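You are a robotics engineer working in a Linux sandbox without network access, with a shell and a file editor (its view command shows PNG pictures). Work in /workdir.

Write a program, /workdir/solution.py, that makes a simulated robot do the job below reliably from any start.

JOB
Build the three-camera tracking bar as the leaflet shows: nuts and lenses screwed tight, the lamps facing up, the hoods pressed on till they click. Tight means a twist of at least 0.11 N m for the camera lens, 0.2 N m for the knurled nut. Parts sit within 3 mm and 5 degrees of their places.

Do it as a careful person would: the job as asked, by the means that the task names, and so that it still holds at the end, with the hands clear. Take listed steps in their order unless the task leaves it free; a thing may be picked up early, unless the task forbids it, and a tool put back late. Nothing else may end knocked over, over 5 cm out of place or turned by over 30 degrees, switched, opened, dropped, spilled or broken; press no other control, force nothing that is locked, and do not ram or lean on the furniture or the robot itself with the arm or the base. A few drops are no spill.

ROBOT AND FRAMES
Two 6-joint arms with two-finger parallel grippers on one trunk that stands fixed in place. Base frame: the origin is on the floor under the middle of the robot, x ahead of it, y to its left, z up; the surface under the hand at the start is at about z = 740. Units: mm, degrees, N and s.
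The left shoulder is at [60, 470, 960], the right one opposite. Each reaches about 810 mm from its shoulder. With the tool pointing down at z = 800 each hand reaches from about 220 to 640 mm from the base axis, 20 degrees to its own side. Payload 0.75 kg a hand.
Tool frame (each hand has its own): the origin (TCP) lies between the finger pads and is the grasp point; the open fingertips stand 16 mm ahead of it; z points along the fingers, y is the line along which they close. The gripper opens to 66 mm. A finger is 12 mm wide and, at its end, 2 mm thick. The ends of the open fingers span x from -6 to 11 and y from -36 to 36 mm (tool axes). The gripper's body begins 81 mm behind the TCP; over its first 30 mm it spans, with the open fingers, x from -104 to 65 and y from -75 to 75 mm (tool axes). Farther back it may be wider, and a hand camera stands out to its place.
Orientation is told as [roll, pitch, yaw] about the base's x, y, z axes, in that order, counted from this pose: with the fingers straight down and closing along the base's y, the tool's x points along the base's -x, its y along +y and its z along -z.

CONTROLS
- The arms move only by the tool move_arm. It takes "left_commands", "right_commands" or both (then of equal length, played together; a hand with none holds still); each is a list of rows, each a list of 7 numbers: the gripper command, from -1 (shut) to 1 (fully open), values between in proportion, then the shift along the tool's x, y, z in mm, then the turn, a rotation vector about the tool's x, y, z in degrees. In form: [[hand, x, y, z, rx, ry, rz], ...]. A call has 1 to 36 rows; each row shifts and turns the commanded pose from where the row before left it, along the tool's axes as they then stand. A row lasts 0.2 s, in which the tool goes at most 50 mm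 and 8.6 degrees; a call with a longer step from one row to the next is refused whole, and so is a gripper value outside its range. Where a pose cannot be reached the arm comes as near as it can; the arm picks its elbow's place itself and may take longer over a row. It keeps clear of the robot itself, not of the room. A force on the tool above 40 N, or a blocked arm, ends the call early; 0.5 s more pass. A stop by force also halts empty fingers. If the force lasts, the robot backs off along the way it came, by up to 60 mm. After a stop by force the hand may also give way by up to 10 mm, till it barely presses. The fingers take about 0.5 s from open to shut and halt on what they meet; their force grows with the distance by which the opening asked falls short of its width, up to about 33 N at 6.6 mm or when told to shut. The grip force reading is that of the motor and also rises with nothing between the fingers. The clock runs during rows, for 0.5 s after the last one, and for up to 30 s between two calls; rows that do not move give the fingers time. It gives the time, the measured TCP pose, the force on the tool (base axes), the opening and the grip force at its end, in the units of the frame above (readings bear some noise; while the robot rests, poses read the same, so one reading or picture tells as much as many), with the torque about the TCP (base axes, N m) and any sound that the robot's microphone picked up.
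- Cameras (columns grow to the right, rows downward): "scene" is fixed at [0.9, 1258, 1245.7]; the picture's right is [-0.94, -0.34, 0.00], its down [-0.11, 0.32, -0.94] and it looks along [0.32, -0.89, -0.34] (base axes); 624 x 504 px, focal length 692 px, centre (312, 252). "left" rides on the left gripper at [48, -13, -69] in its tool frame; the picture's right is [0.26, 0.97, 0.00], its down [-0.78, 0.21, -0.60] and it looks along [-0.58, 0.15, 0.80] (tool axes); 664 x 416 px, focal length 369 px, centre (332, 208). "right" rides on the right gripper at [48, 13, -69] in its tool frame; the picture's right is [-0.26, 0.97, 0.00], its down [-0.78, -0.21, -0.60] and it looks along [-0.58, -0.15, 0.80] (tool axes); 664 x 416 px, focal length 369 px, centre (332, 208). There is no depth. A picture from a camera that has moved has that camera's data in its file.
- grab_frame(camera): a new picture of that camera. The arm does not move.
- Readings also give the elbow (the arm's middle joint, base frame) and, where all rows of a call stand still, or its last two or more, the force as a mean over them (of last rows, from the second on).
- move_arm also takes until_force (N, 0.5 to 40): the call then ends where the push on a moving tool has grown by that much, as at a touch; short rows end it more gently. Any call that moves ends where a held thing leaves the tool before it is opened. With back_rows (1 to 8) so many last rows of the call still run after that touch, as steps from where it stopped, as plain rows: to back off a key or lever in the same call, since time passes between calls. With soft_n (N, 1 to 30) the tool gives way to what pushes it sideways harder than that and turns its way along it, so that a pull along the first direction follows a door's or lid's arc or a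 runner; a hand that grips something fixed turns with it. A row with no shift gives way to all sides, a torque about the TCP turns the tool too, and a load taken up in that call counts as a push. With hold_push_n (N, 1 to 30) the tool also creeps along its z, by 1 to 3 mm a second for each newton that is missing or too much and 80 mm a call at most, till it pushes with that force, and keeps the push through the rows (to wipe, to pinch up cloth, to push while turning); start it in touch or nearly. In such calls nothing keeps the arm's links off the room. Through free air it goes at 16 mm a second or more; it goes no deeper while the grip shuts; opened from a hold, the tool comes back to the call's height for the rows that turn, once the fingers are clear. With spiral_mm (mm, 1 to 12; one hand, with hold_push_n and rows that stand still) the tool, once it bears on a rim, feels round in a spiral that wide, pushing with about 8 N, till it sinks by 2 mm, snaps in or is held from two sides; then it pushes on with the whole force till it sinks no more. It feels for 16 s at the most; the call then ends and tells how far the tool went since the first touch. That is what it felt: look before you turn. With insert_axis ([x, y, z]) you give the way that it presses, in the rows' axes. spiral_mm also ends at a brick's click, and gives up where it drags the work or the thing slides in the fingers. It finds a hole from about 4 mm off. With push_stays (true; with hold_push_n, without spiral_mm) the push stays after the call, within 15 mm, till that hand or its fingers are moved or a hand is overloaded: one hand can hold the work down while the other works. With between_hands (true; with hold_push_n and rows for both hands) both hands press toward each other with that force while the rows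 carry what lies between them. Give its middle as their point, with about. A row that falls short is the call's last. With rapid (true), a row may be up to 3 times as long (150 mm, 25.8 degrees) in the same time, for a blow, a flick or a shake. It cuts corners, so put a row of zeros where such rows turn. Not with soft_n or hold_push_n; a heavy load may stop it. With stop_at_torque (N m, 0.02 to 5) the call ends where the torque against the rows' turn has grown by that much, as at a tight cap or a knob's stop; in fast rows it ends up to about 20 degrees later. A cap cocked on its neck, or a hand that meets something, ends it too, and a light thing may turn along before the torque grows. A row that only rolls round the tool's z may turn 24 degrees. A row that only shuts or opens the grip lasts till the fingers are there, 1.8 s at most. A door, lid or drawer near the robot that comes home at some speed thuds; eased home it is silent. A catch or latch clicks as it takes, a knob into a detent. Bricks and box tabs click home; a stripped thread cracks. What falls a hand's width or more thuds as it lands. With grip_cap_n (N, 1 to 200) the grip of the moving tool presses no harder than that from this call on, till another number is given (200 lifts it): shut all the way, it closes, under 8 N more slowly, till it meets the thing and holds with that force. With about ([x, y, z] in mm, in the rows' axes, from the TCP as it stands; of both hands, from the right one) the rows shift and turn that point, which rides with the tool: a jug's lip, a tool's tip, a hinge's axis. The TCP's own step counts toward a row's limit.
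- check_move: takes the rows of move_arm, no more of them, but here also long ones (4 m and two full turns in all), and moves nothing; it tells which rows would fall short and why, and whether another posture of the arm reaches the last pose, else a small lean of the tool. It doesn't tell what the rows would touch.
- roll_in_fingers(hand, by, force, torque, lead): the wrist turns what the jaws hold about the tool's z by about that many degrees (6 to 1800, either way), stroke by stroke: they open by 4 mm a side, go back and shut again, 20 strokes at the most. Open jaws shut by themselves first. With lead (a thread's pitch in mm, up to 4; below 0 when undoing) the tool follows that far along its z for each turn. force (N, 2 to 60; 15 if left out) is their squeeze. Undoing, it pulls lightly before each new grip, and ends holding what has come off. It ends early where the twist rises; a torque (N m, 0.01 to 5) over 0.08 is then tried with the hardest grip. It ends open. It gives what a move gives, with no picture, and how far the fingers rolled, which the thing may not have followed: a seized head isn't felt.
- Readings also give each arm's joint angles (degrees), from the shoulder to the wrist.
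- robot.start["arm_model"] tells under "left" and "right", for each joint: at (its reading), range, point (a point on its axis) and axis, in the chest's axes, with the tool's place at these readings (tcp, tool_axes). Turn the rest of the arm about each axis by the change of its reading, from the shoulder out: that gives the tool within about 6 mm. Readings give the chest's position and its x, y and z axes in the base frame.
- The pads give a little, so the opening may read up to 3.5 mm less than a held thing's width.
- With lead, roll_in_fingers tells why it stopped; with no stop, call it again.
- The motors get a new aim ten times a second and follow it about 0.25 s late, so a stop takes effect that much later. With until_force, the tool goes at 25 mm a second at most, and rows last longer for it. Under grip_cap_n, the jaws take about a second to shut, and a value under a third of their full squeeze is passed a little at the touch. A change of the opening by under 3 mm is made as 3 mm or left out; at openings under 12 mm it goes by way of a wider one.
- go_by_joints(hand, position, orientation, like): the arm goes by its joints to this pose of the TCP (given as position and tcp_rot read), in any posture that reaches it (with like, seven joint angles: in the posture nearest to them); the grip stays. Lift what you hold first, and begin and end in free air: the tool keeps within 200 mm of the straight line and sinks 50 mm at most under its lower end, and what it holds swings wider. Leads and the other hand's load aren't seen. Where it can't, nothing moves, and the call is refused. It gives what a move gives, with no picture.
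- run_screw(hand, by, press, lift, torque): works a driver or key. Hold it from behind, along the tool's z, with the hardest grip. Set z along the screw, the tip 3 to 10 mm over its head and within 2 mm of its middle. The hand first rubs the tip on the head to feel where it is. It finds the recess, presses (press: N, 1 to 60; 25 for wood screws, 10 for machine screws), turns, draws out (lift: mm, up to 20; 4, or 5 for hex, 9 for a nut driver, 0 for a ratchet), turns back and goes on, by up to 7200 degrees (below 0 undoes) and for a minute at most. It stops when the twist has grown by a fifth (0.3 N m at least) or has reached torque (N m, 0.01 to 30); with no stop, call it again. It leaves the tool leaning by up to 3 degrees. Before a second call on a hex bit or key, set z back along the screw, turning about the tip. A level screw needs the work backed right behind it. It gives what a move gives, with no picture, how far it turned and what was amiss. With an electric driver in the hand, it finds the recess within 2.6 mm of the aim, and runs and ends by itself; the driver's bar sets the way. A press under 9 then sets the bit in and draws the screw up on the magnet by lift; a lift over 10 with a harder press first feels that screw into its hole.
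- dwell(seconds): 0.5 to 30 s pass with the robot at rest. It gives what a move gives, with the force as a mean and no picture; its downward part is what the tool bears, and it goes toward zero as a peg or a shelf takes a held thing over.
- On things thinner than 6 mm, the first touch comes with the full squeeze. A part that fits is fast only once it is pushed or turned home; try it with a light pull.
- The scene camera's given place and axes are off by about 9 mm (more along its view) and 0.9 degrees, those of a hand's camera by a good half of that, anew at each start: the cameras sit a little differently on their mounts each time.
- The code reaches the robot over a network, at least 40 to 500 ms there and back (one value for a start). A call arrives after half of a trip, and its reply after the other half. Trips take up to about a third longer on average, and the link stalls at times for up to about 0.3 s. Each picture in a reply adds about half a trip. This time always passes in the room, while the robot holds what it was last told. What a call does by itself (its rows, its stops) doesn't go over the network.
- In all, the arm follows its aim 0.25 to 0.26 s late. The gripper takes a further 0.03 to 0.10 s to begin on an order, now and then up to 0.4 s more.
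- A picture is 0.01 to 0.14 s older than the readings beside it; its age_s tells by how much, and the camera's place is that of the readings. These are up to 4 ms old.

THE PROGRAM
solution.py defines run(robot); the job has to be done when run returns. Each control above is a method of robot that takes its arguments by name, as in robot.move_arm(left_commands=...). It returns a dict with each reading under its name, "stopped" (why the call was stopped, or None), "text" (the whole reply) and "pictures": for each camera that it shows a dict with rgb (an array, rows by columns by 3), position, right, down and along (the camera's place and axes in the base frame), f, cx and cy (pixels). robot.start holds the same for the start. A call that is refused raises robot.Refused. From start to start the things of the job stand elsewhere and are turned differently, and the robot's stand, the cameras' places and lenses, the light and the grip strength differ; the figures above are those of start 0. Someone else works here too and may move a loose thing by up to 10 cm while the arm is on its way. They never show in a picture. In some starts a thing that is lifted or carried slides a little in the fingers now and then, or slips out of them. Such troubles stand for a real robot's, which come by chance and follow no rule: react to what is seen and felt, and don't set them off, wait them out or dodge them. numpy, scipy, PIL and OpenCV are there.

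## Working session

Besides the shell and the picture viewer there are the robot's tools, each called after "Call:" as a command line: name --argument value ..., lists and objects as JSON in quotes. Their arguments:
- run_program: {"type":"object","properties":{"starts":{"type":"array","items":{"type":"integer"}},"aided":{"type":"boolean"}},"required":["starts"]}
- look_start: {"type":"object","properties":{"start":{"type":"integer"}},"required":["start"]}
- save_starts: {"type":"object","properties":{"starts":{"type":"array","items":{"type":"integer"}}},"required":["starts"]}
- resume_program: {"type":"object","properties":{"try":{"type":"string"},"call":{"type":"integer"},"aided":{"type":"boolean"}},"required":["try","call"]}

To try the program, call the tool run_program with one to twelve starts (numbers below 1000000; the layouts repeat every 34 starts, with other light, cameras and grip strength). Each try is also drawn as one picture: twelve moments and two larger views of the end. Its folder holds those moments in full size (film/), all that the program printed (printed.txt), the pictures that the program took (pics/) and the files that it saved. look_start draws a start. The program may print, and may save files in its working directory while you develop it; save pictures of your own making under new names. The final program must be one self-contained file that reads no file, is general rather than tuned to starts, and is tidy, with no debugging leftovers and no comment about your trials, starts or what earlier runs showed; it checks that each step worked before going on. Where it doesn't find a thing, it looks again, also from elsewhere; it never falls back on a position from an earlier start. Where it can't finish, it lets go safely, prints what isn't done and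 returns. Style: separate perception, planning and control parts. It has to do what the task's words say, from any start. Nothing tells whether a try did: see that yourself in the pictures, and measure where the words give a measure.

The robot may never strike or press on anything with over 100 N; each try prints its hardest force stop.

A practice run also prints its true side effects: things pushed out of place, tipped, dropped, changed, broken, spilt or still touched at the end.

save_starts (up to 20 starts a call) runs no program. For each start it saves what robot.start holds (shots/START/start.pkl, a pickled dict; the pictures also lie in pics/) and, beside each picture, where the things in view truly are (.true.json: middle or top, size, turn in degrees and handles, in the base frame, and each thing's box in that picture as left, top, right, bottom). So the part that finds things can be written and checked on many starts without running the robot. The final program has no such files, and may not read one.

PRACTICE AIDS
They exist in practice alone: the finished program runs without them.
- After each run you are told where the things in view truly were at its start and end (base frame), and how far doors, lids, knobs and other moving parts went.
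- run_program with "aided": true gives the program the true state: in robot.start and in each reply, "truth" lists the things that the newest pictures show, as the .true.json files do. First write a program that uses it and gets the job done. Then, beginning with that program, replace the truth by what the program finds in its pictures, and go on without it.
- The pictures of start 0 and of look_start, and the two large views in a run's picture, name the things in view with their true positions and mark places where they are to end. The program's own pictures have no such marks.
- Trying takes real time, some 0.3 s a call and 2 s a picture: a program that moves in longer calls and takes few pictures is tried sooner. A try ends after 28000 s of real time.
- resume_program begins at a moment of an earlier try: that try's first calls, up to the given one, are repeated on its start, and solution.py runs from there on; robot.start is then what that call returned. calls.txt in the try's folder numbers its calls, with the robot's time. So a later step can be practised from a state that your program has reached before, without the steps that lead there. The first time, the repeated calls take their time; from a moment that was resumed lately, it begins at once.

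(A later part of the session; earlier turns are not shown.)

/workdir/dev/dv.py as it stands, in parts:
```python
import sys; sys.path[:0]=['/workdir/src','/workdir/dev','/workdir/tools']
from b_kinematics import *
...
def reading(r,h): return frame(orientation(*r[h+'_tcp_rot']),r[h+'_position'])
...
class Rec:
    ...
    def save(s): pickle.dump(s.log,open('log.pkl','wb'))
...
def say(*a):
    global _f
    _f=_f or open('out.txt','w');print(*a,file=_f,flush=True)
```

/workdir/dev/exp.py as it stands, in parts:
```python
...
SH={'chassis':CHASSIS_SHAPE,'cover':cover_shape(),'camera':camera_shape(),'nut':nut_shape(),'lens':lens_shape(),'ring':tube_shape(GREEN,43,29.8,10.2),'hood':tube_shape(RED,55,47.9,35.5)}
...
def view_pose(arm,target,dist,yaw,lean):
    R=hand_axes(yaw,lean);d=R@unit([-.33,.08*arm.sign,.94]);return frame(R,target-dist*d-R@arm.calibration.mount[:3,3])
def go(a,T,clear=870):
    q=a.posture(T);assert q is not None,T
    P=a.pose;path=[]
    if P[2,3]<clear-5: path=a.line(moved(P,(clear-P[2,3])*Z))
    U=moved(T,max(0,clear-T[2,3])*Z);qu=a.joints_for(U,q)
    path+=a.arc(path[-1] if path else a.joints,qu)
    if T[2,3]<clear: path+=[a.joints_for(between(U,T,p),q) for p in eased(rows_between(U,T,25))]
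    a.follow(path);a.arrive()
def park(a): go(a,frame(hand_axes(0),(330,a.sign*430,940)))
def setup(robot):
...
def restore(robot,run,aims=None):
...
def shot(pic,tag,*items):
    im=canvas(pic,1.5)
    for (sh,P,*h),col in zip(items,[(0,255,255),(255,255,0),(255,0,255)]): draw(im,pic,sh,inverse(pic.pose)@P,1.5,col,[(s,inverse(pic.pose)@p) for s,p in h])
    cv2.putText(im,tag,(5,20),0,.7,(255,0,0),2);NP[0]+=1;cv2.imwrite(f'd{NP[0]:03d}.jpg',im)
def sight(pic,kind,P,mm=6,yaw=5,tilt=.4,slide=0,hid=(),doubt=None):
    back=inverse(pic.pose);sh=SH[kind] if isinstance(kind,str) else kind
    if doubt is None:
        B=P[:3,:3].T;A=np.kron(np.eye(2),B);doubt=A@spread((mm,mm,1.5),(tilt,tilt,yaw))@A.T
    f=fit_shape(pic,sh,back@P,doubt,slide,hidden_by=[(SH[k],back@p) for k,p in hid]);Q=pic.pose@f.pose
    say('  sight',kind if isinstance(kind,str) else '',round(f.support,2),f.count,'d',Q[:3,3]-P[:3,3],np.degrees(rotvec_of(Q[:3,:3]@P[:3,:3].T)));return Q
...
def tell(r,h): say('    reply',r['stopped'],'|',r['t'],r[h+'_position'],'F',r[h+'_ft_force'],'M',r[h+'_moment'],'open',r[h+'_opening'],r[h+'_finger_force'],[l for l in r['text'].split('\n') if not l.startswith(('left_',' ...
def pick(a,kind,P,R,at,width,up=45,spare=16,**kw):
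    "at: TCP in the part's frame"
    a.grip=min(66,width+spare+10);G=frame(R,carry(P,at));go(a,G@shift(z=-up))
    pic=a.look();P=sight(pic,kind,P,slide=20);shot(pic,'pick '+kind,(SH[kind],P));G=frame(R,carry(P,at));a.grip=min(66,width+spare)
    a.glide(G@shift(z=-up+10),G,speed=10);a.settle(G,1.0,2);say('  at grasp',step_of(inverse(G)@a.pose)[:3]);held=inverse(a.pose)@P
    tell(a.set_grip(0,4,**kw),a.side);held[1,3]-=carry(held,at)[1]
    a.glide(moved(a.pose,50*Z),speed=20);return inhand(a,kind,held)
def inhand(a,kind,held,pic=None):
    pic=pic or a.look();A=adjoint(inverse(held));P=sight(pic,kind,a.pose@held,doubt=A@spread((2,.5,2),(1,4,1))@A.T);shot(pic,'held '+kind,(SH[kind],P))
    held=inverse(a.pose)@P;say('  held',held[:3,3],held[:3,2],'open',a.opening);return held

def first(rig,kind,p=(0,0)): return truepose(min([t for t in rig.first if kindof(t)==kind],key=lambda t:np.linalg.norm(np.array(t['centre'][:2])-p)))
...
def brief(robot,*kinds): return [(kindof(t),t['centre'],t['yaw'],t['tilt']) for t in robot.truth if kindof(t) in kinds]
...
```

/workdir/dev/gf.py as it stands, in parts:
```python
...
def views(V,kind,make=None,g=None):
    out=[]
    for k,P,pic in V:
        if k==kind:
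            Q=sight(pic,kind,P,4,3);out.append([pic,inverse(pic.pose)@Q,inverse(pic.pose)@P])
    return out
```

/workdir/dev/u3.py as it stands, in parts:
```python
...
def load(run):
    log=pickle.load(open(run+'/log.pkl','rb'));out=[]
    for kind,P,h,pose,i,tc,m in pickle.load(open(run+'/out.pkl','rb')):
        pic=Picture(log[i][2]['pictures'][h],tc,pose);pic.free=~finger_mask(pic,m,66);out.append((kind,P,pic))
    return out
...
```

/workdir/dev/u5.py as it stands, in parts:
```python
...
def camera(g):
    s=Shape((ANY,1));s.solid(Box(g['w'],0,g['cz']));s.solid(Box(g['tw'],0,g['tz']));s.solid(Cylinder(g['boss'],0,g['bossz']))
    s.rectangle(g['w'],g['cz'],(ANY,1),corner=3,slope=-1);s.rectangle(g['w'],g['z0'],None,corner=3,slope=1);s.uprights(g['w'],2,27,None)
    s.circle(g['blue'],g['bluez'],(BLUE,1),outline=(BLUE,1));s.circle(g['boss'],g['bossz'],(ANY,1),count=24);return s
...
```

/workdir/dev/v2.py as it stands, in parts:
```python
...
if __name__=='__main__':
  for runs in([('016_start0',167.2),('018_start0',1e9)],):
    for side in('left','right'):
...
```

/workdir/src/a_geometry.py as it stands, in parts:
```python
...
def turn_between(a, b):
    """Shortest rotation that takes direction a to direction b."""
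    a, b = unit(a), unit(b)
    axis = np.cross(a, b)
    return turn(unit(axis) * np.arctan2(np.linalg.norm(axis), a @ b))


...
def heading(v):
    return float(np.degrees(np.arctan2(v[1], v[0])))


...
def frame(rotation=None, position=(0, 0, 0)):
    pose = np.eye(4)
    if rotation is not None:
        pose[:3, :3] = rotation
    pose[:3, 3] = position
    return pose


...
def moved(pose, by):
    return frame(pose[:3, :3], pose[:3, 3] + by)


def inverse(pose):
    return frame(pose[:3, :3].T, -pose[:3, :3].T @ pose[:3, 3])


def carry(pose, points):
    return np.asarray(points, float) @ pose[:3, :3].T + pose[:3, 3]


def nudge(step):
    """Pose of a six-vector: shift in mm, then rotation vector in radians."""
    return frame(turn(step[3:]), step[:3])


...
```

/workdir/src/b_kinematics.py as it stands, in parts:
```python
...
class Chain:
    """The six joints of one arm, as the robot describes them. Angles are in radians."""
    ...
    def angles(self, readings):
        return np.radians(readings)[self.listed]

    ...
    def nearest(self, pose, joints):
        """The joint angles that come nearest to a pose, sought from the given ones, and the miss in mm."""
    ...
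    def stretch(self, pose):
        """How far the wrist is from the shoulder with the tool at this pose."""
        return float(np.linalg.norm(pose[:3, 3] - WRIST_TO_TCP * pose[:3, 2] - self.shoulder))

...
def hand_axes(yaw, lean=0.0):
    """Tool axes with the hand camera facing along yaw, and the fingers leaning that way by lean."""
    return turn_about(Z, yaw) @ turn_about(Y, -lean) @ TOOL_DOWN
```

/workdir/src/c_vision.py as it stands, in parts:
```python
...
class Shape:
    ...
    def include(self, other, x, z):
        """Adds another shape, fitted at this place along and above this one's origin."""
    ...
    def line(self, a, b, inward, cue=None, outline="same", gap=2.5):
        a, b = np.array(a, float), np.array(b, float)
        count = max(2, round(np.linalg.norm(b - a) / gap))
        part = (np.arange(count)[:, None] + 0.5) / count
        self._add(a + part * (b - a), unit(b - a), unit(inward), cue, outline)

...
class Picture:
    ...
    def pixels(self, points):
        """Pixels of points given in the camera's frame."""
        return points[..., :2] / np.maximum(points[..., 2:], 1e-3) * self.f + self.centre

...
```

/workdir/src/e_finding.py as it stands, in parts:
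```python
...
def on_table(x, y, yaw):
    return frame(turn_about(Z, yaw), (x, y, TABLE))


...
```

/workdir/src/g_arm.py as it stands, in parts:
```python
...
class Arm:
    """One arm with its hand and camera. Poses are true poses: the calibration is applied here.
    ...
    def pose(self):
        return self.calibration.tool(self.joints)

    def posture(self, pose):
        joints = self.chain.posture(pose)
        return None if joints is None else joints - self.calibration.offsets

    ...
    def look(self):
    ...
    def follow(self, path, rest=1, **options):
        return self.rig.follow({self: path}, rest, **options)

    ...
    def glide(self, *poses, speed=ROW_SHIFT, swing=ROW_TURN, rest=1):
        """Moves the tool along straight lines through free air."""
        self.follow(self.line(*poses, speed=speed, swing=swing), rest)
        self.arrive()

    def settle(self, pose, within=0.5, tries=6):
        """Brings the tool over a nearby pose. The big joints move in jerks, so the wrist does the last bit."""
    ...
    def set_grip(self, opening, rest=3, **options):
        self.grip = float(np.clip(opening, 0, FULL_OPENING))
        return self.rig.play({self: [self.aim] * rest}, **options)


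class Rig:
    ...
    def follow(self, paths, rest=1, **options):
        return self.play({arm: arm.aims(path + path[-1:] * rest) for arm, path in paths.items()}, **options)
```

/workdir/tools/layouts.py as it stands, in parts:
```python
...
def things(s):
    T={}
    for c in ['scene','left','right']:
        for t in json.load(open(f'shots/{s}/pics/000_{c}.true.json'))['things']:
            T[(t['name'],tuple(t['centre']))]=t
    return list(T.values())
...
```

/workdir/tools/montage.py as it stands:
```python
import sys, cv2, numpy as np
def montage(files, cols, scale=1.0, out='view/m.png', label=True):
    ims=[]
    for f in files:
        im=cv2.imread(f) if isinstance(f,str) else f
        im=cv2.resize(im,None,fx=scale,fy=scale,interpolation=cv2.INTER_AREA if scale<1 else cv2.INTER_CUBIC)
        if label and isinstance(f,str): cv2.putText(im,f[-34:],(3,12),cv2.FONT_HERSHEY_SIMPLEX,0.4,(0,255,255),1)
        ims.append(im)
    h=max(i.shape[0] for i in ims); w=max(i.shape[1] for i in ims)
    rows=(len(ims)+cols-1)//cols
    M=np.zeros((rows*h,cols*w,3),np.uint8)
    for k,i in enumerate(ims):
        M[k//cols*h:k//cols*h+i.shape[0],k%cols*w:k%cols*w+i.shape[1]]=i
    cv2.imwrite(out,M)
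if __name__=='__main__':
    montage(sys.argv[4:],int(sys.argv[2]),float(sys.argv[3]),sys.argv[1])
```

```bash
cd /workdir; R=$(ls -d runs/* | tail -1); cut -c1-200 $R/out.txt; tail -2 $R/calls.txt
```

```text
restored at 235.8 235.8
0 240.9 stop False j6 -159.1 twist -0.181 F [-5.9  2.5 17.7] at [-1.55 -0.89  3.5 ] 26.4 []
    back 0.049 [-2.18  1.52 -6.71]
    [('cha', [424.0, 107.0, 770.0], -91.0, 0), ('len', [426.0, 267.0, 801.0], -110.0, 0)]
  sight lens 0.63 147 d [-0.86 -0.42  1.13] [-0.09 -0.04 -0.  ]
  sight bar 0.75 71 d [-0.58 -0.95 -0.67] [0.18 0.56 0.37]
    rel [160.66  -0.32  44.31]
    settled False 6 [-0.6  -0.65 -0.54]
1 266.8 stop False j6 -159.8 twist -0.111 F [-2.5  2.2 -0.5] at [-0.53  0.98 -1.23] 26.7 []
    back 0.13 [-0.53 -0.02 -0.64]
    [('cha', [424.0, 107.0, 770.0], -91.0, 0), ('len', [426.0, 267.0, 800.0], -68.0, 0)]
  sight lens 0.66 146 d [0.37 0.65 1.5 ] [-0.08 -0.05  0.  ]
  sight bar 0.83 83 d [-0.95  1.15 -0.02] [ 0.07 -0.47 -0.19]
    rel [159.58  -1.15  44.3 ]
    settled True 1 [-0.44  0.14 -0.63]
2 284.0 stop False j6 -159.2 twist -0.14 F [-2.7  2.7 -0.3] at [-0.93  0.12 -0.73] 26.7 []
    back 0.069 [-0.04 -0.28 -0.53]
    [('cha', [424.0, 107.0, 770.0], -91.0, 0), ('len', [426.0, 267.0, 799.0], -26.0, 0)]
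  sight lens 0.66 148 d [ 0.9  -0.59  0.15] [-0.13  0.04  0.  ]
  sight bar 0.8 82 d [-0.04  0.02 -0.07] [-0.   -0.22 -0.01]
    rel [159.41  -1.09  43.21]
    settled True 5 [-0.39 -0.41 -0.07]
3 306.6 stop True j6 -100.3 twist 0.242 F [ 3.5 -0.1 -0.2] at [0.26 1.1  0.33] 26.7 
    back 0.04 [0.46 0.2  0.43]
    [('cha', [424.0, 107.0, 770.0], -91.0, 0), ('len', [426.0, 267.0, 798.0], 76.0, 0)]
  sight lens 0.64 148 d [ 0.81 -0.25 -0.22] [-0.15  0.12  0.  ]
  sight bar 0.83 78 d [-0.48  0.09  0.28] [ 0.06 -0.23  0.07]
    rel [159.72  -1.67  42.31]
    settled True 2 [-0.42  0.53  0.07]
0 lag 1.56 twist -0.581 [('cha', [424.0, 107.0, 770.0], -91.0, 0), ('len', [426.0, 267.0, 798.0], 74.0, 1)] []
1 lag 1.65 twist -0.691 [('cha', [424.0, 107.0, 770.0], -91.0, 0), ('len', [426.0, 267.0, 798.0], 74.0, 1)] []
2 lag 1.86 twist -0.63 [('cha', [424.0, 107.0, 770.0], -91.0, 0), ('len', [426.0, 267.0, 798.0], 74.0, 1)] []
3 lag 1.42 twist -0.539 [('cha', [424.0, 107.0, 770.0], -91.0, 0), ('len', [426.0, 267.0, 799.0], 74.0, 1)] []
4 lag 0.81 twist -0.4 [('cha', [424.0, 107.0, 770.0], -91.0, 0), ('len', [426.0, 267.0, 799.0], 74.0, 1)] []
5 lag 1.28 twist -0.481 [('cha', [424.0, 107.0, 770.0], -91.0, 0), ('len', [426.0, 267.0, 799.0], 74.0, 1)] []
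6 lag 1.38 twist -0.629 [('cha', [424.0, 107.0, 770.0], -91.0, 0), ('len', [426.0, 267.0, 799.0], 74.0, 1)] []
7 lag 2.06 twist -0.81 [('cha', [424.0, 107.0, 770.0], -91.0, 0), ('len', [426.0, 267.0, 799.0], 74.0, 0)] []
8 lag 1.15 twist -0.53 [('cha', [424.0, 107.0, 770.0], -91.0, 0), ('len', [426.0, 267.0, 799.0], 74.0, 0)] []
9 lag 1.55 twist -0.591 [('cha', [424.0, 107.0, 770.0], -91.0, 0), ('len', [426.0, 267.0, 799.0], 74.0, 0)] []
10 lag 1.43 twist -0.551 [('cha', [424.0, 107.0, 770.0], -91.0, 0), ('len', [426.0, 267.0, 799.0], 74.0, 0)] []
11 lag 1.28 twist -0.361 [('cha', [424.0, 107.0, 770.0], -91.0, 0), ('len', [426.0, 268.0, 799.0], 75.0, 0)] []
12 lag 1.29 twist -0.47 [('cha', [424.0, 107.0, 770.0], -91.0, 0), ('len', [426.0, 268.0, 799.0], 74.0, 0)] []
13 lag 1.45 twist -0.43 [('cha', [424.0, 107.0, 770.0], -91.0, 0), ('len', [426.0, 268.0, 799.0], 74.0, 1)] []
14 lag 1.37 twist -0.5 [('cha', [424.0, 107.0, 770.0], -91.0, 0), ('len', [426.0, 268.0, 799.0], 74.0, 1)] []
15 lag 1.57 twist -0.53 [('cha', [424.0, 107.0, 770.0], -91.0, 0), ('len', [426.0, 268.0, 799.0], 74.0, 1)] []
16 lag 0.73 twist -0.22 [('cha', [424.0, 107.0, 770.0], -91.0, 0), ('len', [426.0, 268.0, 799.0], 75.0, 1)] []
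17 lag 1.06 twist -0.379 [('cha', [424.0, 107.0, 770.0], -91.0, 0), ('len', [427.0, 268.0, 799.0], 75.0, 1)] []
18 lag 1.3 twist -0.381 [('cha', [424.0, 107.0, 770.0], -91.0, 0), ('len', [427.0, 268.0, 799.0], 75.0, 2)] []
19 lag 0.93 twist -0.308 [('cha', [424.0, 107.0, 770.0], -91.0, 0), ('len', [428.0, 268.0, 799.0], 75.0, 3)] []
200 347.4 s move_arm
201 347.6 s grab_frame
```

```bash
cd /workdir
sed -n '160,166p' runs/025_start0/calls.txt
cat > solution.py <<'E'
import sys; sys.path.insert(0,'/workdir/dev')
from exp import *
def put(robot,a,C,kind,held,x,top,seat,ds):
    def goal(C,held):
        R=hand_axes(0);R=turn_between(R@held[:3,2],Z)@R
        return frame(R,carry(C,(x,0,top))-R@held[:3,3])
    go(a,moved(goal(C,held),20*Z),clear=890)
    for up in(8,6):
        pic=a.look();held=inhand(a,kind,held,pic);C=sight(pic,'bar',C,3,1,hid=[(kind,a.pose@held)]);shot(pic,'bar',(SH['bar'],C,(SH[kind],a.pose@held)))
        G=goal(C,held);a.settle(moved(G,up*Z))
    G=moved(G,(seat-top)*Z)
    for d in ds:
        r=a.follow(a.line(moved(G,d*Z),speed=4));tell(r,a.side);say(d,a.pose[:3,3]-G[:3,3]);pic=a.look();say([b for b in brief(robot,kind) if b[1][1]>200])
        if r['stopped']: a.aim=a.joints;break
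    shot(pic,'on');a.follow([a.joints]*2);a.set_grip(66);a.glide(moved(a.pose,60*Z));pic=a.look();shot(pic,'after');say([b for b in brief(robot,kind) if b[1][1]>200])
def run(robot):
    robot=Rec(robot)
    try:
        rig=restore(robot,'016_start0','025_start0');L,R=rig.arms;a=L;C=rig.chassis
        SH['bar'].include(SH['lens'],160,41)
        a.set_grip(50);a.glide(moved(a.pose,60*Z));park(a)
        held=pick(R,'ring',first(rig,'ring',(282,-210)),hand_axes(0),(0,0,21.5),43)
        G=frame(hand_axes(0),(250,-20,761));go(R,moved(G,10*Z));R.glide(moved(G,-1*Z),speed=4);R.set_grip(60);R.glide(moved(G,60*Z));park(R)
        held=pick(a,'ring',on_table(250,-20,0),hand_axes(-30),(0,0,22),43)
        put(robot,a,C,'ring',held,160,75,44,(15,0,-5))
        held=pick(a,'hood',first(rig,'hood',(327,-50)),hand_axes(-60,6),(0,0,32),55,up=40)
        put(robot,a,C,'hood',held,160,75,44,(14,0,-6,-12,-18))
    finally: robot.save()
E
```

```text
160 314.4 s move_arm
161 316.3 s move_arm
162 317.6 s move_arm
163 317.8 s grab_frame
164 319.1 s move_arm
165 319.3 s grab_frame
166 320.6 s move_arm
```

Call:
resume_program --try "025_start0" --call 164 --aided true

```text
start 0: the program ran to its end; ended at 461 s after 80 calls; force stops 0; side effects: none; picture: runs/026_start0/film.png
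truly, at the start (base frame, mm): tracker chassis middle [424.0, 107.0, 770.0], turned -91.0 degrees; tracker cover middle [542.0, 121.0, 758.0], turned 87.0 degrees; tracker camera middle [404.0, 374.0, 758.0], turned -39.0 degrees; lamp ring middle [590.0, -131.0, 745.0], turned 26.0 degrees; tracker camera middle [615.0, 406.0, 758.0], turned -26.0 degrees; lamp ring middle [282.0, -210.0, 745.0], turned 139.0 degrees; tracker camera middle [643.0, 161.0, 758.0], turned 141.0 degrees; lamp ring middle [421.0, -179.0, 745.0], turned -154.0 degrees; camera lens middle [515.0, 410.0, 754.0], turned -10.0 degrees; lens hood middle [327.0, -50.0, 758.0], turned 59.0 degrees; camera lens middle [327.0, 534.0, 754.0], turned 178.0 degrees; lens hood middle [522.0, -312.0, 758.0], turned 26.0 degrees; camera lens middle [324.0, 156.0, 754.0], turned -124.0 degrees; lens hood middle [385.0, -335.0, 758.0], turned -90.0 degrees; knurled nut middle [299.0, 31.0, 748.0], turned 46.0 degrees; knurled nut middle [341.0, 329.0, 748.0], turned -160.0 degrees
truly, at the end (base frame, mm): tracker chassis middle [424.0, 107.0, 770.0], turned -91.0 degrees; tracker cover middle [425.0, 106.0, 769.0], turned 89.0 degrees; tracker camera middle [426.0, 267.0, 769.0], turned -2.0 degrees; lamp ring middle [590.0, -131.0, 745.0], turned 26.0 degrees; tracker camera middle [424.0, 108.0, 769.0], turned 0.0 degrees; lamp ring middle [426.0, 267.0, 790.0], turned 167.0 degrees; tracker camera middle [643.0, 161.0, 758.0], turned 141.0 degrees; lamp ring middle [421.0, -179.0, 745.0], turned -154.0 degrees; camera lens middle [515.0, 410.0, 754.0], turned -10.0 degrees; lens hood middle [427.0, 266.0, 802.0], turned 120.0 degrees; camera lens middle [327.0, 534.0, 754.0], turned 178.0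 degrees; lens hood middle [522.0, -312.0, 758.0], turned 26.0 degrees; camera lens middle [426.0, 267.0, 798.0], turned 75.0 degrees; lens hood middle [385.0, -335.0, 758.0], turned -90.0 degrees; knurled nut middle [299.0, 31.0, 748.0], turned 46.0 degrees; knurled nut middle [341.0, 329.0, 748.0], turned -160.0 degrees
```

```bash
cd /workdir; R=$(ls -d runs/* | tail -1); cut -c1-200 $R/out.txt; tail -2 $R/calls.txt;  python tools/montage.py view/m.jpg 4 0.4 $R/d00[3478].jpg $R/d009.jpg $R/d01[012678].jpg
```

```text
restored at 319.1 319.1
  sight ring 0.8 132 d [ 4.67 -0.58 -1.05] [0.03 0.05 4.6 ]
  at grasp [ 2.03 -0.06  0.8 ]
    reply None | 339.3 [286.2, -211.1, 761.1] F [2.4, 2.0, -0.4] M [-0.01, 0.08, 0.04] open 40.5 33.2 []
  sight ring 0.51 104 d [ 1.59  0.88 -0.93] [0.41 0.19 0.1 ]
  held [-3.62  0.84 21.63] [-0.   -0.01 -1.  ] open 40.5
  sight ring 0.77 131 d [ 2.48  2.47 -1.37] [0.04 0.02 0.37]
  at grasp [2.64 1.9  3.7 ]
    reply None | 370.6 [250.4, -14.7, 759.5] F [0.5, -1.2, 1.1] M [-0.05, -0.07, -0.05] open 40.2 33.2 []
  sight ring 0.54 101 d [ 1.13  0.54 -0.27] [-0.38 -1.68  0.15]
  held [-3.58  0.97 18.52] [ 0.04 -0.01 -1.  ] open 40.2
  sight ring 0.59 96 d [-1.47  0.09  1.62] [-0.42  4.27 -0.1 ]
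  held [-2.02  1.02 16.98] [-0.03  0.   -1.  ] open 40.2
  sight bar 0.66 168 d [-0.3   0.89 -0.26] [-0.1   0.02  0.47]
  sight ring 0.61 95 d [-0.18 -0.15  0.29] [-0.25  0.38 -0.02]
  held [-1.85  0.87 16.68] [-0.04  0.   -1.  ] open 40.2
  sight bar 0.73 165 d [-0.33  0.17 -0.28] [0.13 0.18 0.07]
    reply None | 396.9 [423.9, 268.5, 816.3] F [2.4, -1.5, 2.9] M [0.03, 0.07, 0.07] open 40.2 32.6 []
15 [ 0.28  0.18 15.11]
[('ring', [425.0, 268.0, 805.0], 167.0, 3)]
    reply None | 399.4 [424.1, 267.4, 803.6] F [0.3, 0.6, 8.7] M [0.09, 0.12, 0.07] open 40.2 33.1 []
0 [ 0.45 -0.92  2.39]
[('ring', [425.0, 267.0, 792.0], 167.0, 3)]
    reply None | 401.5 [424.5, 267.3, 803.5] F [-5.1, 4.8, 16.3] M [0.05, 0.1, 0.02] open 40.2 32.7 []
-5 [ 0.84 -1.02  2.3 ]
[('ring', [425.0, 267.0, 792.0], 167.0, 4)]
[('ring', [425.0, 267.0, 790.0], 167.0, 0)]
  sight hood 0.91 130 d [ 4.12  1.29 -0.23] [ 0.34  0.46 -0.27]
  at grasp [ 3.22 -1.25  5.87]
    reply None | 421.2 [327.9, -47.5, 769.8] F [-0.7, 3.1, -3.1] M [-0.07, 0.0, 0.1] open 53.4 33.1 []
  sight hood 0.8 94 d [ 1.11 -0.37  0.23] [-0.08  0.17  0.15]
  held [-0.76  0.66 25.76] [-0.1   0.01 -0.99] open 53.4
  sight hood 0.66 93 d [-0.72 -0.09  0.11] [-0.15  0.88 -0.03]
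  held [-0.05  0.56 25.59] [-0.12  0.01 -0.99] open 53.4
  sight bar 0.82 110 d [-0.87  0.85 -0.27] [-0.03  0.04  0.39]
  sight hood 0.72 93 d [ 0.06 -0.04 -0.04] [-0.12 -0.32 -0.  ]
  held [-0.11  0.53 25.63] [-0.11  0.01 -0.99] open 53.4
  sight bar 0.79 90 d [-0.01 -0.04  0.07] [0.03 0.05 0.04]
    reply None | 444.5 [423.6, 267.9, 825.3] F [2.5, -1.1, 3.0] M [0.0, 0.08, -0.01] open 53.4 33.1 []
14 [ 0.52 -0.46 15.08]
[('hood', [425.0, 267.0, 817.0], 119.0, 1)]
    reply None | 447.0 [424.4, 267.8, 812.2] F [1.9, -0.9, 2.9] M [0.0, 0.09, -0.07] open 53.4 33.0 []
0 [ 1.28 -0.56  1.97]
[('hood', [426.0, 267.0, 804.0], 119.0, 1)]
    reply None | 449.4 [425.5, 267.7, 811.0] F [-1.9, 0.7, 14.8] M [0.09, 0.32, -0.07] open 53.1 33.3 []
-6 [ 2.37 -0.67  0.77]
[('hood', [427.0, 266.0, 803.0], 119.0, 0)]
    reply None | 451.9 [425.5, 267.5, 809.6] F [-8.1, 6.4, 23.2] M [-0.06, 0.25, -0.09] open 53.4 32.7 ['heard: snap']
-12 [ 2.37 -0.87 -0.63]
[('hood', [427.0, 267.0, 802.0], 119.0, 0)]
    reply None | 454.7 [426.0, 267.5, 808.4] F [-8.2, 6.6, 27.6] M [0.19, 0.34, 0.0] open 53.4 33.0 []
-18 [ 2.86 -0.88 -1.82]
[('hood', [427.0, 266.0, 802.0], 120.0, 0)]
[('hood', [427.0, 266.0, 802.0], 120.0, 0)]
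243 460.4 s move_arm
244 460.6 s grab_frame
```

View /workdir/view/m.jpg

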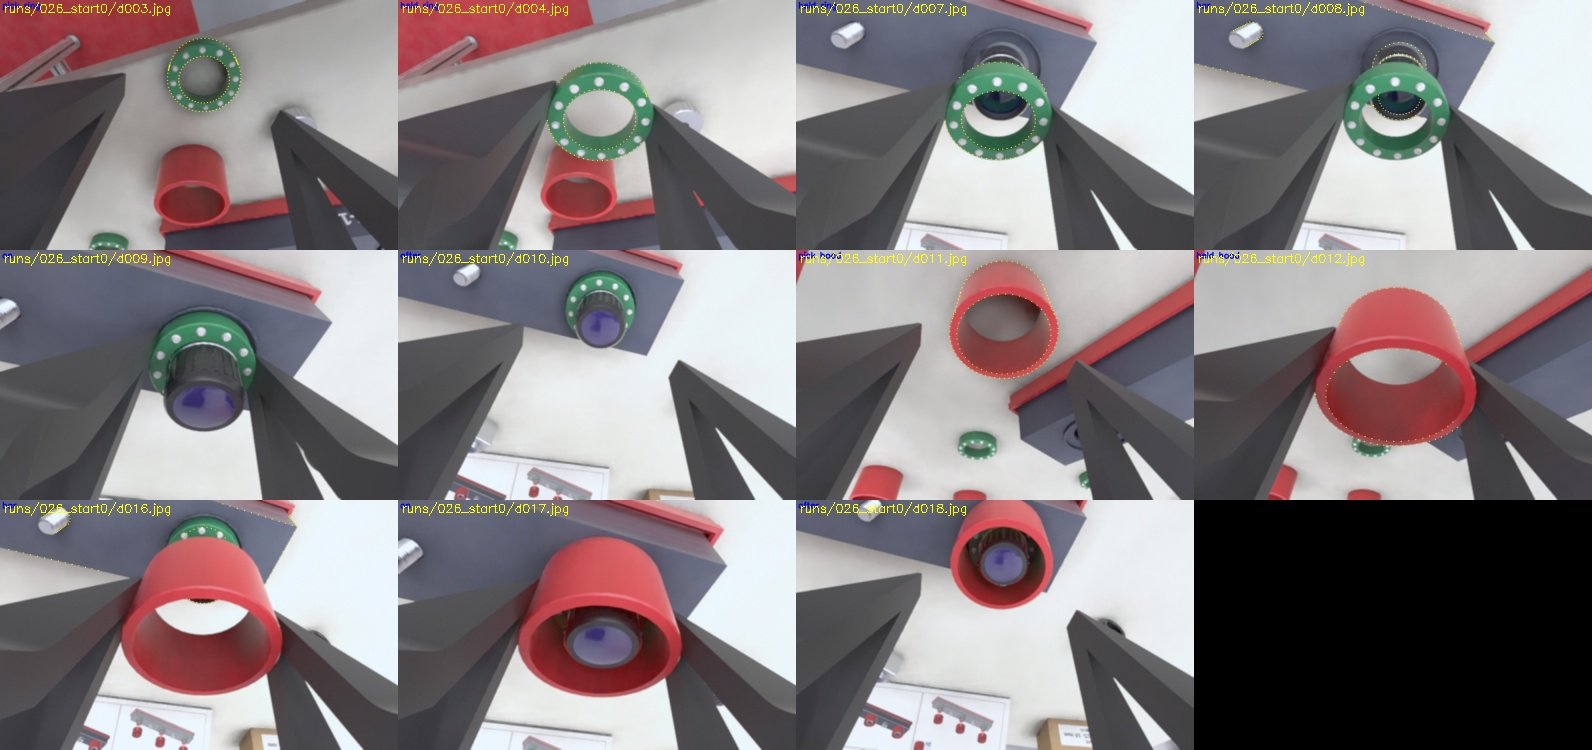

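```bash
cd /workdir
cat tools/layouts.py | head -30; cat > dev/v3.py <<'E'
from dv import *
from layouts import things
import collections
D=collections.defaultdict(list)
for s in range(34):
    for t in things(s):
        c=np.array(t['centre']);d=[np.hypot(c[0]-60,c[1]-y) for y in(470,-470)];D[t['name']].append((min(d),s,*c[:2],t['yaw']))
for k,v in D.items():
    v=np.array(sorted(v));print(k,len(v),np.percentile(v[:,0],[0,10,50,75,90,100]).round(),'x',v[:,2].min(),v[:,2].max(),'y',v[:,3].min(),v[:,3].max(),v[-3:,1:].tolist())
import glob
seen={}
for f in glob.glob('/workdir/runs/*/log.pkl'):
    for n,k,r in pickle.load(open(f,'rb')):
        if isinstance(r,dict):
            for t in r.get('truth') or []:
                if 'leaf' in t['name'] or 'carton' in t['name']: seen[(f.split('_')[-1][:-8],t['name'])]={a:b for a,b in t.items() if a not in('box','name')}
for k in sorted(seen): print(k,seen[k])
E
cd dev; python v3.py
```

```text
import json,glob,pickle,numpy as np,cv2,sys
sys.path.insert(0,'tools')
from montage import montage
def things(s):
    T={}
    for c in ['scene','left','right']:
        for t in json.load(open(f'shots/{s}/pics/000_{c}.true.json'))['things']:
            T[(t['name'],tuple(t['centre']))]=t
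    return list(T.values())
if __name__=='__main__':
  ims=[]
  col={'tracker chassis':(0,0,255),'tracker cover':(90,60,60),'tracker camera':(150,150,150),'lamp ring':(0,160,0),'camera lens':(0,0,0),'lens hood':(0,0,200),'knurled nut':(255,0,0)}
  from collections import Counter
  for s in range(36):
    T=things(s); d=pickle.load(open(f'shots/{s}/start.pkl','rb'))
    im=np.full((300,620,3),230,np.uint8)
    P=lambda x,y:(int(310-y*0.45),int(340-x*0.45))
    for t in T:
        c=t['centre'];a=np.radians(t['yaw']);sx,sy,sz=t['size']
        if t['name']=='camera lens': sx=34
        pts=[P(c[0]+np.cos(a)*u*sx/2-np.sin(a)*v*sy/2,c[1]+np.sin(a)*u*sx/2+np.cos(a)*v*sy/2) for u,v in[(1,1),(1,-1),(-1,-1),(-1,1)]]
        if t['name'] in('lamp ring','lens hood','knurled nut'): cv2.circle(im,P(*c[:2]),int(sx*0.225),col[t['name']],2)
        else: cv2.polylines(im,[np.array(pts)],True,col.get(t['name'],(255,0,255)),2)
    cv2.putText(im,str(s),(3,20),0,0.7,(0,0,0),2)
    for y in(470,-470):
        for r in (250,600): cv2.circle(im,P(60,y),int(r*.45),(200,200,120),1)
    ims.append(im)
    ch=[t for t in T if t['name']=='tracker chassis'][0];cv=[t for t in T if t['name']=='tracker cover'][0]
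    print(s,len(T),'ch',ch['centre'],ch['yaw'],'cv',cv['centre'],cv['yaw'],cv['tilt'],d['left_position'],d['right_position'],d['chest position'],[round(p['f']) for p in d['pictures'].values()],[p['rgb'].shape[:2] for p in d['pictures'].values()],sorted(set((t['name'][-4:],t['tilt']) for t in T if t['tilt'])))
  montage(ims[:18],3,1,'view/l1.png');montage(ims[18:],3,1,'view/l2.png')Traceback (most recent call last):
  File "/workdir/dev/v3.py", line 6, in <module>
    for t in things(s):
             ~~~~~~^^^
  File "/workdir/tools/layouts.py", line 7, in things
    for t in json.load(open(f'shots/{s}/pics/000_{c}.true.json'))['things']:
                       ~~~~^^^^^^^^^^^^^^^^^^^^^^^^^^^^^^^^^^^^^
FileNotFoundError: [Errno 2] No such file or directory: 'shots/0/pics/000_scene.true.json'
```

```bash
cd /workdir; cat > dev/v4.py <<'E'
from dv import *
def table(runs,side):
    out=[];T=None
    for run,upto in runs:
        log=pickle.load(open(f'/workdir/runs/{run}/log.pkl','rb'))
        if T is None:
            st=log[0][2];ch=Chain(st['arm_model'][side],frame(np.transpose(st['chest axes']),st['chest position']));T=reading(st,side);aim=ch.angles(st[side+'_joint angles']);q0=aim
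        for n,k,r in log:
            if n!='move_arm' or side+'_commands' not in k: continue
            if r['t']>upto: break
            A=[aim]
            for row in k[side+'_commands']:
                T=T@nudge(np.r_[row[1:4],np.radians(row[4:])]);aim=ch.nearest(T,aim)[0];A.append(aim)
            q=ch.nearest(reading(r,side),ch.angles(r[side+'_joint angles']))[0]
            if r['stopped']: T=reading(r,side);aim=q;continue
            A=np.degrees(A);run_=[]
            for j in range(6):
                d=np.diff(A[:,j]);d=d[np.abs(d)>.01];m=0
                for x in d[::-1]:
                    if m*x<0: break
                    m+=x
                run_.append(m)
            out.append(np.r_[r['t'],run_,np.degrees(aim-q),np.linalg.norm(r[side+'_ft_force'])]);q0=q
    return np.array(out)
for runs in([('016_start0',167.2),('023_start0',1e9)],[('015_start1',1e9)],[('013_start1',1e9)]):
    D=table(runs,'left');D=D[D[:,-1]<9];print(runs,len(D))
    for j in range(6):
        m=D[:,1+j];g=D[:,7+j];k=np.abs(m)>[1.2,2,1.5,.8,.8,.8][j];m,g=m[k],g[k];s=np.sign(m)
        c=np.linalg.lstsq(np.c_[s,s*0+1],g,rcond=None)[0];res=[]
        for gain in(0,.3,.6,1):
            b=c[1];e=[]
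            for si,gi in zip(s,g): e.append(gi-b-si*c[0]);b+=gain*e[-1]
            res.append(round(float(np.std(e)),2))
        print(' j',j,len(m),'band %.2f bias %.2f'%tuple(c),'err by gain',res)
E
cd dev; python v4.py
```

```text
[('016_start0', 167.2), ('023_start0', 1000000000.0)] 73
 j 0 6 band 0.17 bias -0.01 err by gain [0.2, 0.23, 0.25, 0.28]
 j 1 24 band 0.67 bias -0.46 err by gain [0.31, 0.31, 0.3, 0.32]
 j 2 22 band 0.48 bias -0.02 err by gain [0.21, 0.22, 0.23, 0.26]
 j 3 13 band 0.22 bias -0.08 err by gain [0.59, 0.55, 0.51, 0.53]
 j 4 31 band 0.07 bias -0.01 err by gain [0.24, 0.25, 0.26, 0.29]
 j 5 17 band 0.39 bias 0.15 err by gain [0.46, 0.47, 0.49, 0.56]
[('015_start1', 1000000000.0)] 23
 j 0 19 band 0.32 bias 0.01 err by gain [0.15, 0.16, 0.17, 0.2]
 j 1 22 band 0.04 bias 1.48 err by gain [1.75, 1.34, 1.23, 1.25]
 j 2 15 band 0.43 bias 0.43 err by gain [0.76, 0.75, 0.78, 0.81]
 j 3 20 band 2.07 bias -0.51 err by gain [3.79, 4.27, 4.71, 5.77]
 j 4 22 band 0.69 bias -0.24 err by gain [2.14, 2.3, 2.39, 2.47]
 j 5 22 band 2.48 bias 0.72 err by gain [3.85, 4.33, 4.82, 5.97]Traceback (most recent call last):
  File "/workdir/dev/v4.py", line 26, in <module>
    D=table(runs,'left');D=D[D[:,-1]<9];print(runs,len(D))
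  File "/workdir/dev/v4.py", line 5, in table
    log=pickle.load(open(f'/workdir/runs/{run}/log.pkl','rb'))
                    ~~~~^^^^^^^^^^^^^^^^^^^^^^^^^^^^^^^^^^^^^
FileNotFoundError: [Errno 2] No such file or directory: '/workdir/runs/013_start1/log.pkl'
```

```bash
cd /workdir; PYTHONPATH=dev python dev/v3.py
```

```text
Traceback (most recent call last):
  File "/workdir/dev/v3.py", line 1, in <module>
    from dv import *
  File "/workdir/dev/dv.py", line 2, in <module>
    from b_kinematics import *
  File "/workdir/src/b_kinematics.py", line 1, in <module>
    from a_geometry import *
  File "/workdir/src/a_geometry.py", line 1, in <module>
    import cv2
ModuleNotFoundError: No module named 'cv2'
```

View /workdir/view/l1.png

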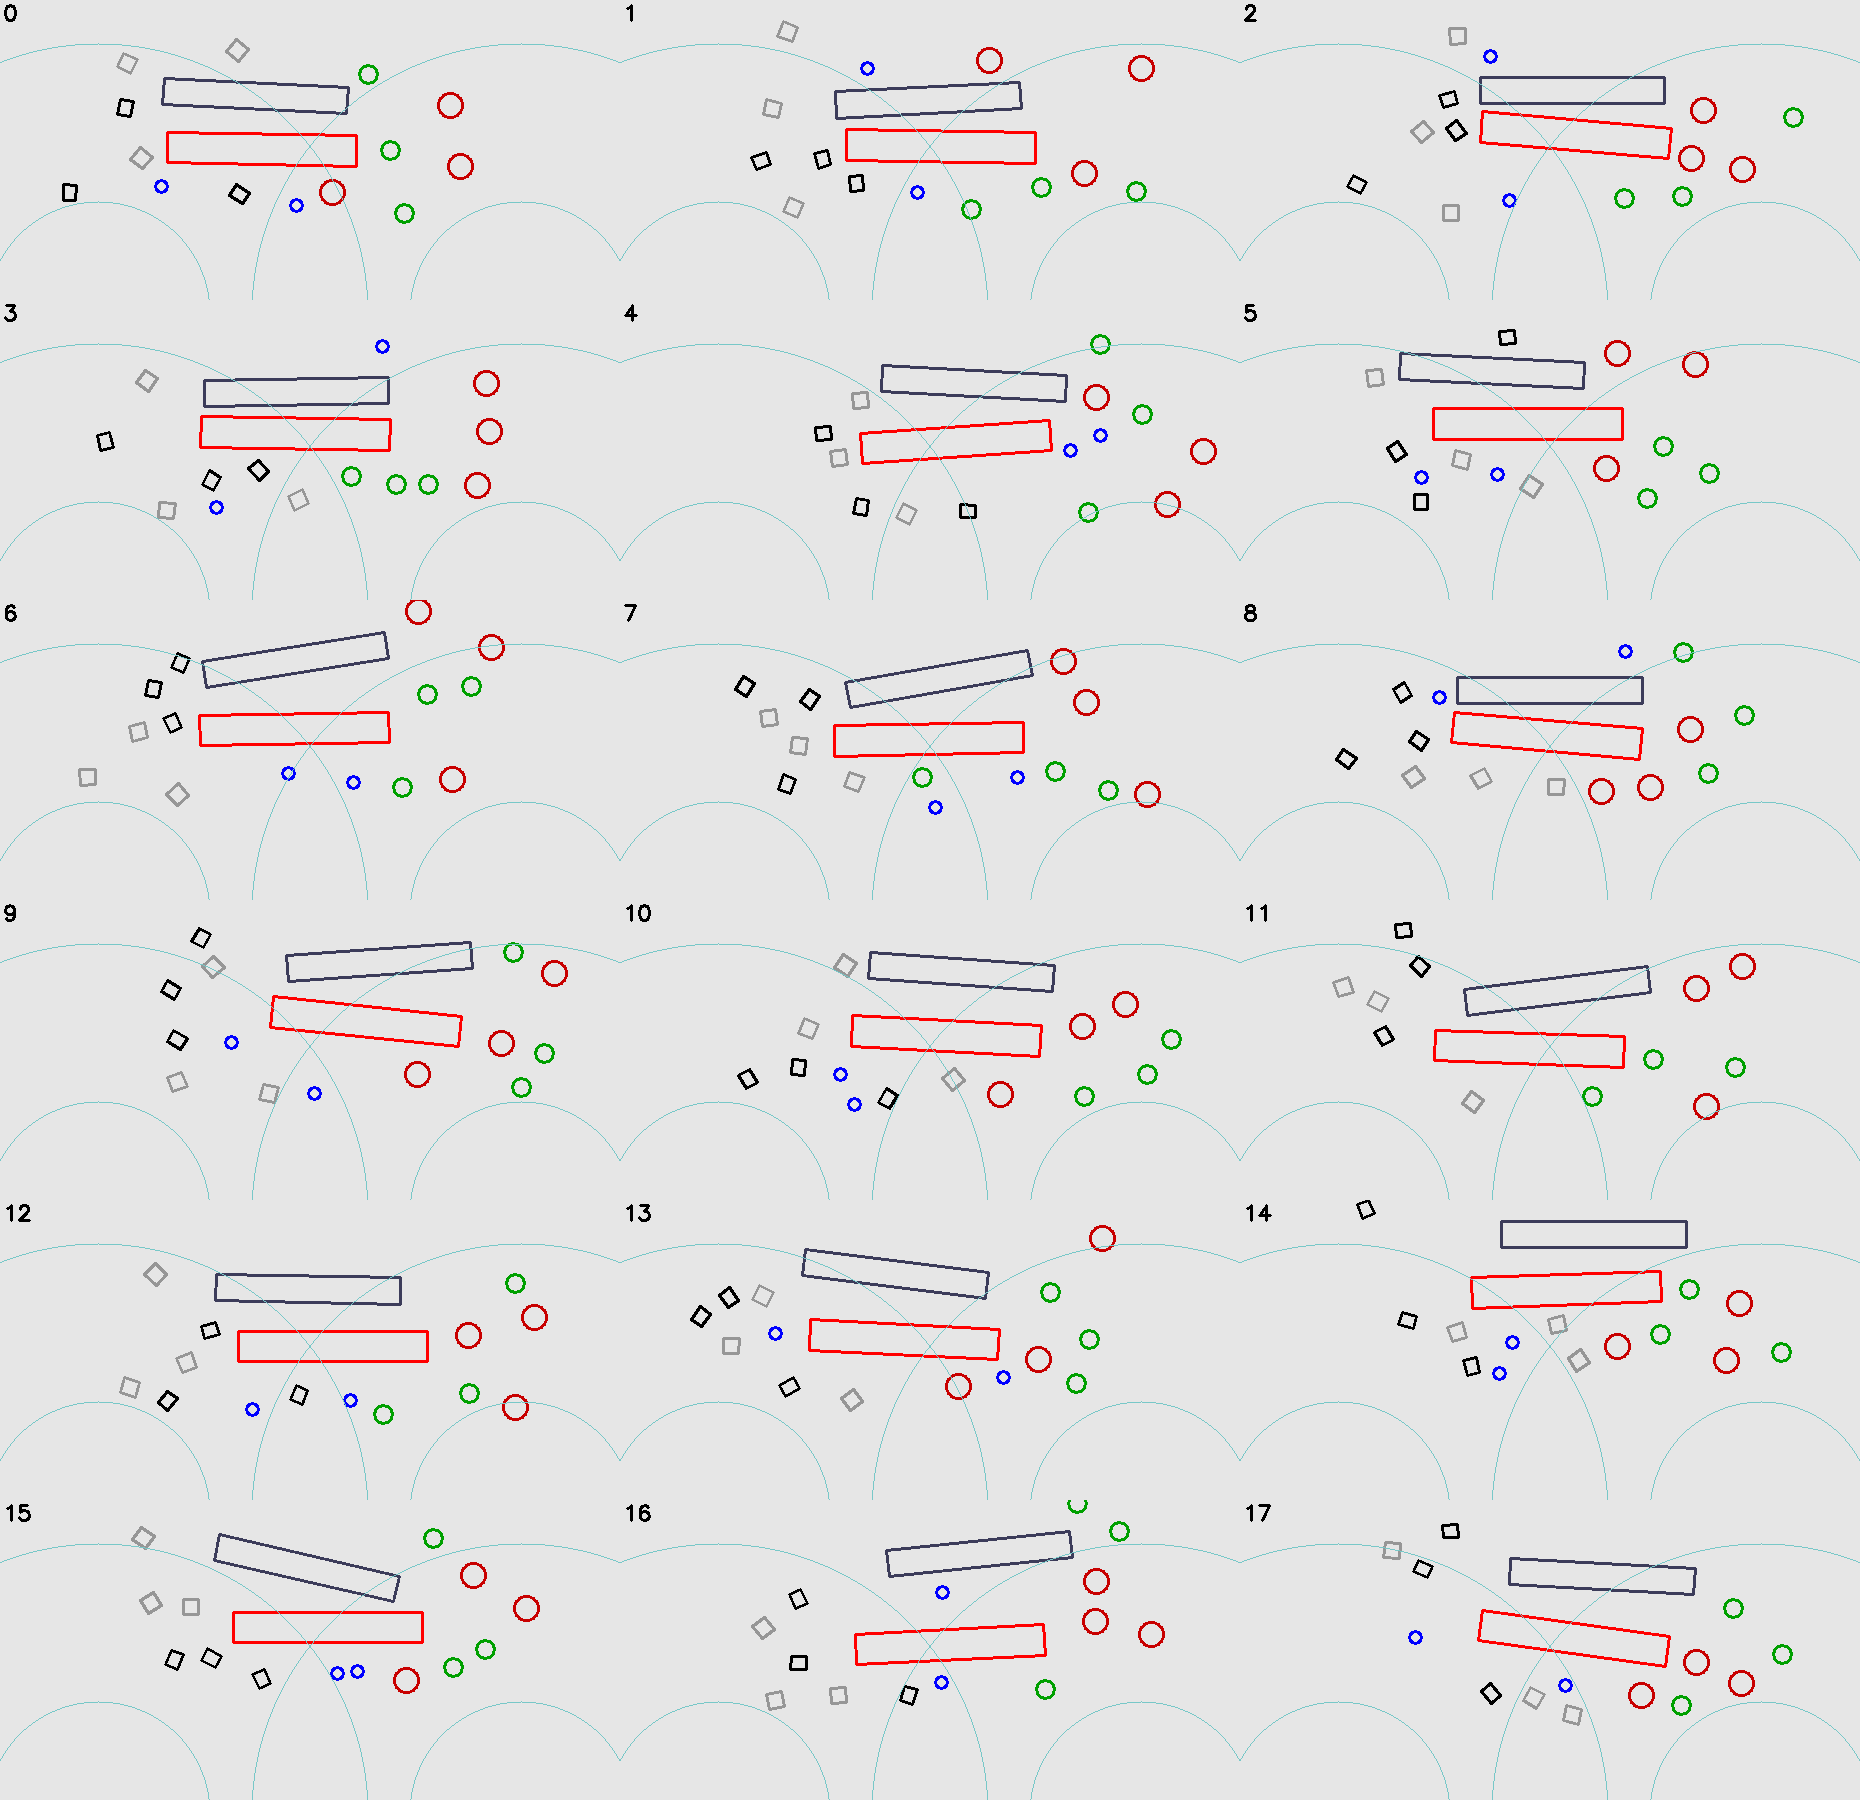

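```bash
cd /workdir; sed -i '2i import os;os.chdir("/workdir")' dev/v3.py; python dev/v3.py
```

```text
tracker chassis 34 [514. 553. 589. 607. 625. 659.] x 424.0 556.0 y -125.0 126.0 [[21.0, 485.0, -5.0, -94.0], [23.0, 514.0, 32.0, -92.0], [14.0, 556.0, -36.0, -88.0]]
tracker cover 34 [595. 637. 681. 689. 712. 725.] x 533.0 678.0 y -154.0 129.0 [[15.0, 604.0, 7.0, -103.0], [14.0, 678.0, -98.0, -90.0], [18.0, 628.0, 19.0, -94.0]]
tracker camera 102 [261. 316. 473. 527. 618. 710.] x 278.0 756.0 y -77.0 494.0 [[31.0, 674.0, 192.0, -126.0], [26.0, 727.0, 253.0, -96.0], [31.0, 756.0, 330.0, -2.0]]
lamp ring 102 [252. 315. 442. 530. 600. 703.] x 279.0 748.0 y -541.0 116.0 [[15.0, 670.0, -275.0, -41.0], [31.0, 656.0, -223.0, 49.0], [16.0, 748.0, -328.0, -110.0]]
camera lens 102 [261. 326. 435. 510. 594. 718.] x 272.0 735.0 y -84.0 557.0 [[14.0, 735.0, 409.0, -158.0], [18.0, 721.0, 299.0, -80.0], [5.0, 672.0, 94.0, -86.0]]
lens hood 102 [235. 334. 454. 526. 637. 708.] x 295.0 743.0 y -607.0 -18.0 [[23.0, 704.0, -210.0, -87.0], [30.0, 743.0, -312.0, 171.0], [6.0, 730.0, -240.0, 35.0]]
knurled nut 65 [286. 351. 474. 515. 544. 669.] x 266.0 653.0 y -379.0 425.0 [[16.0, 550.0, -27.0, -27.0], [2.0, 631.0, 133.0, -100.0], [3.0, 653.0, -161.0, 45.0]]
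('start0', 'lens carton') {'centre': [790.0, 520.0, 770.0], 'size': [130.0, 90.0, 60.0], 'yaw': -82.0, 'tilt': 0, 'foot_top_z': [740.0, 800.0]}
('start0', 'tracker leaflet') {'centre': [804.0, 152.0, 873.0], 'size': [420.0, 193.0, 265.0], 'yaw': -88.0, 'tilt': 0, 'foot_top_z': [740.0, 1005.0]}
('start6', 'tracker leaflet') {'centre': [822.0, 99.0, 873.0], 'size': [420.0, 193.0, 265.0], 'yaw': -85.0, 'tilt': 0, 'foot_top_z': [740.0, 1005.0]}
```

```bash
cd /workdir
cat > solution.py <<'E'
import sys; sys.path.insert(0,'/workdir/dev')
from exp import *
CELLS=np.array([(x,y,755.) for x in range(230,780,20) for y in range(-640,641,20)])
def run(robot):
    robot=Rec(robot);data=[]
    try:
        look=Arm.look
        def logged(a):
            pic=look(a);data.append((a.side,a.joints.copy(),a.opening,robot.log[-1][2]['pictures'][a.side],robot.truth));a.last=pic;return pic
        Arm.look=logged
        rig=setup(robot);n=len(data);views=[]
        for a in rig.arms:
            inner=cv2.erode(np.pad(a.last.free,1).astype('uint8'),np.ones((41,41)))[1:-1,1:-1]>0
            for x,y,t,lean in itertools.product((300,420,540,660),(-30,130,290,450,600),(-30,30),(-15,5,25)):
                p=np.array([x,a.sign*y,750.]);T=view_pose(a,p,300,heading(p-a.chain.shoulder)+t,lean)
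                if a.chain.stretch(T)>580 or T[0,3]>560: continue
                q=a.posture(T)
                if q is None: continue
                s=carry(inverse(T@a.calibration.mount),CELLS);u=a.last.pixels(s).round().astype(int);d=np.linalg.norm(s,axis=1)
                ok=(u[:,0]>=0)&(u[:,0]<inner.shape[1])&(u[:,1]>=0)&(u[:,1]<inner.shape[0])&(d<470)&((T@a.calibration.mount)[2,3]-750>.55*d)
                ok[ok]=inner[u[ok,1],u[ok,0]];views.append((a,T,ok))
        w=1.*(np.minimum(*[np.linalg.norm(CELLS[:,:2]-a.chain.shoulder[:2],axis=1) for a in rig.arms])<740);w0=w.sum();plan=[]
        for k in range(14):
            v=max(views,key=lambda v:w[v[2]].sum());views=[u for u in views if u is not v];w[v[2]]*=.2;plan.append(v);say(v[0].side,v[1][:3,3],(w==1).sum()/w0,w.sum()/w0)
        for a in rig.arms:
            for b,T,_ in plan:
                if b is a: go(a,T);a.look()
            park(a)
        pickle.dump(dict(data=data,n=n,cal=[(a.calibration.values,a.calibration.given_mount,a.table_colours) for a in rig.arms],start={k:v for k,v in robot.start.items() if k!='pictures'}),open('survey.pkl','wb'))
    finally: pass
E
df -h /workdir | tail -1; du -sh runs
```

```text
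/dev/vda        252G  2.4G   79G   3% /
870M	runs
```

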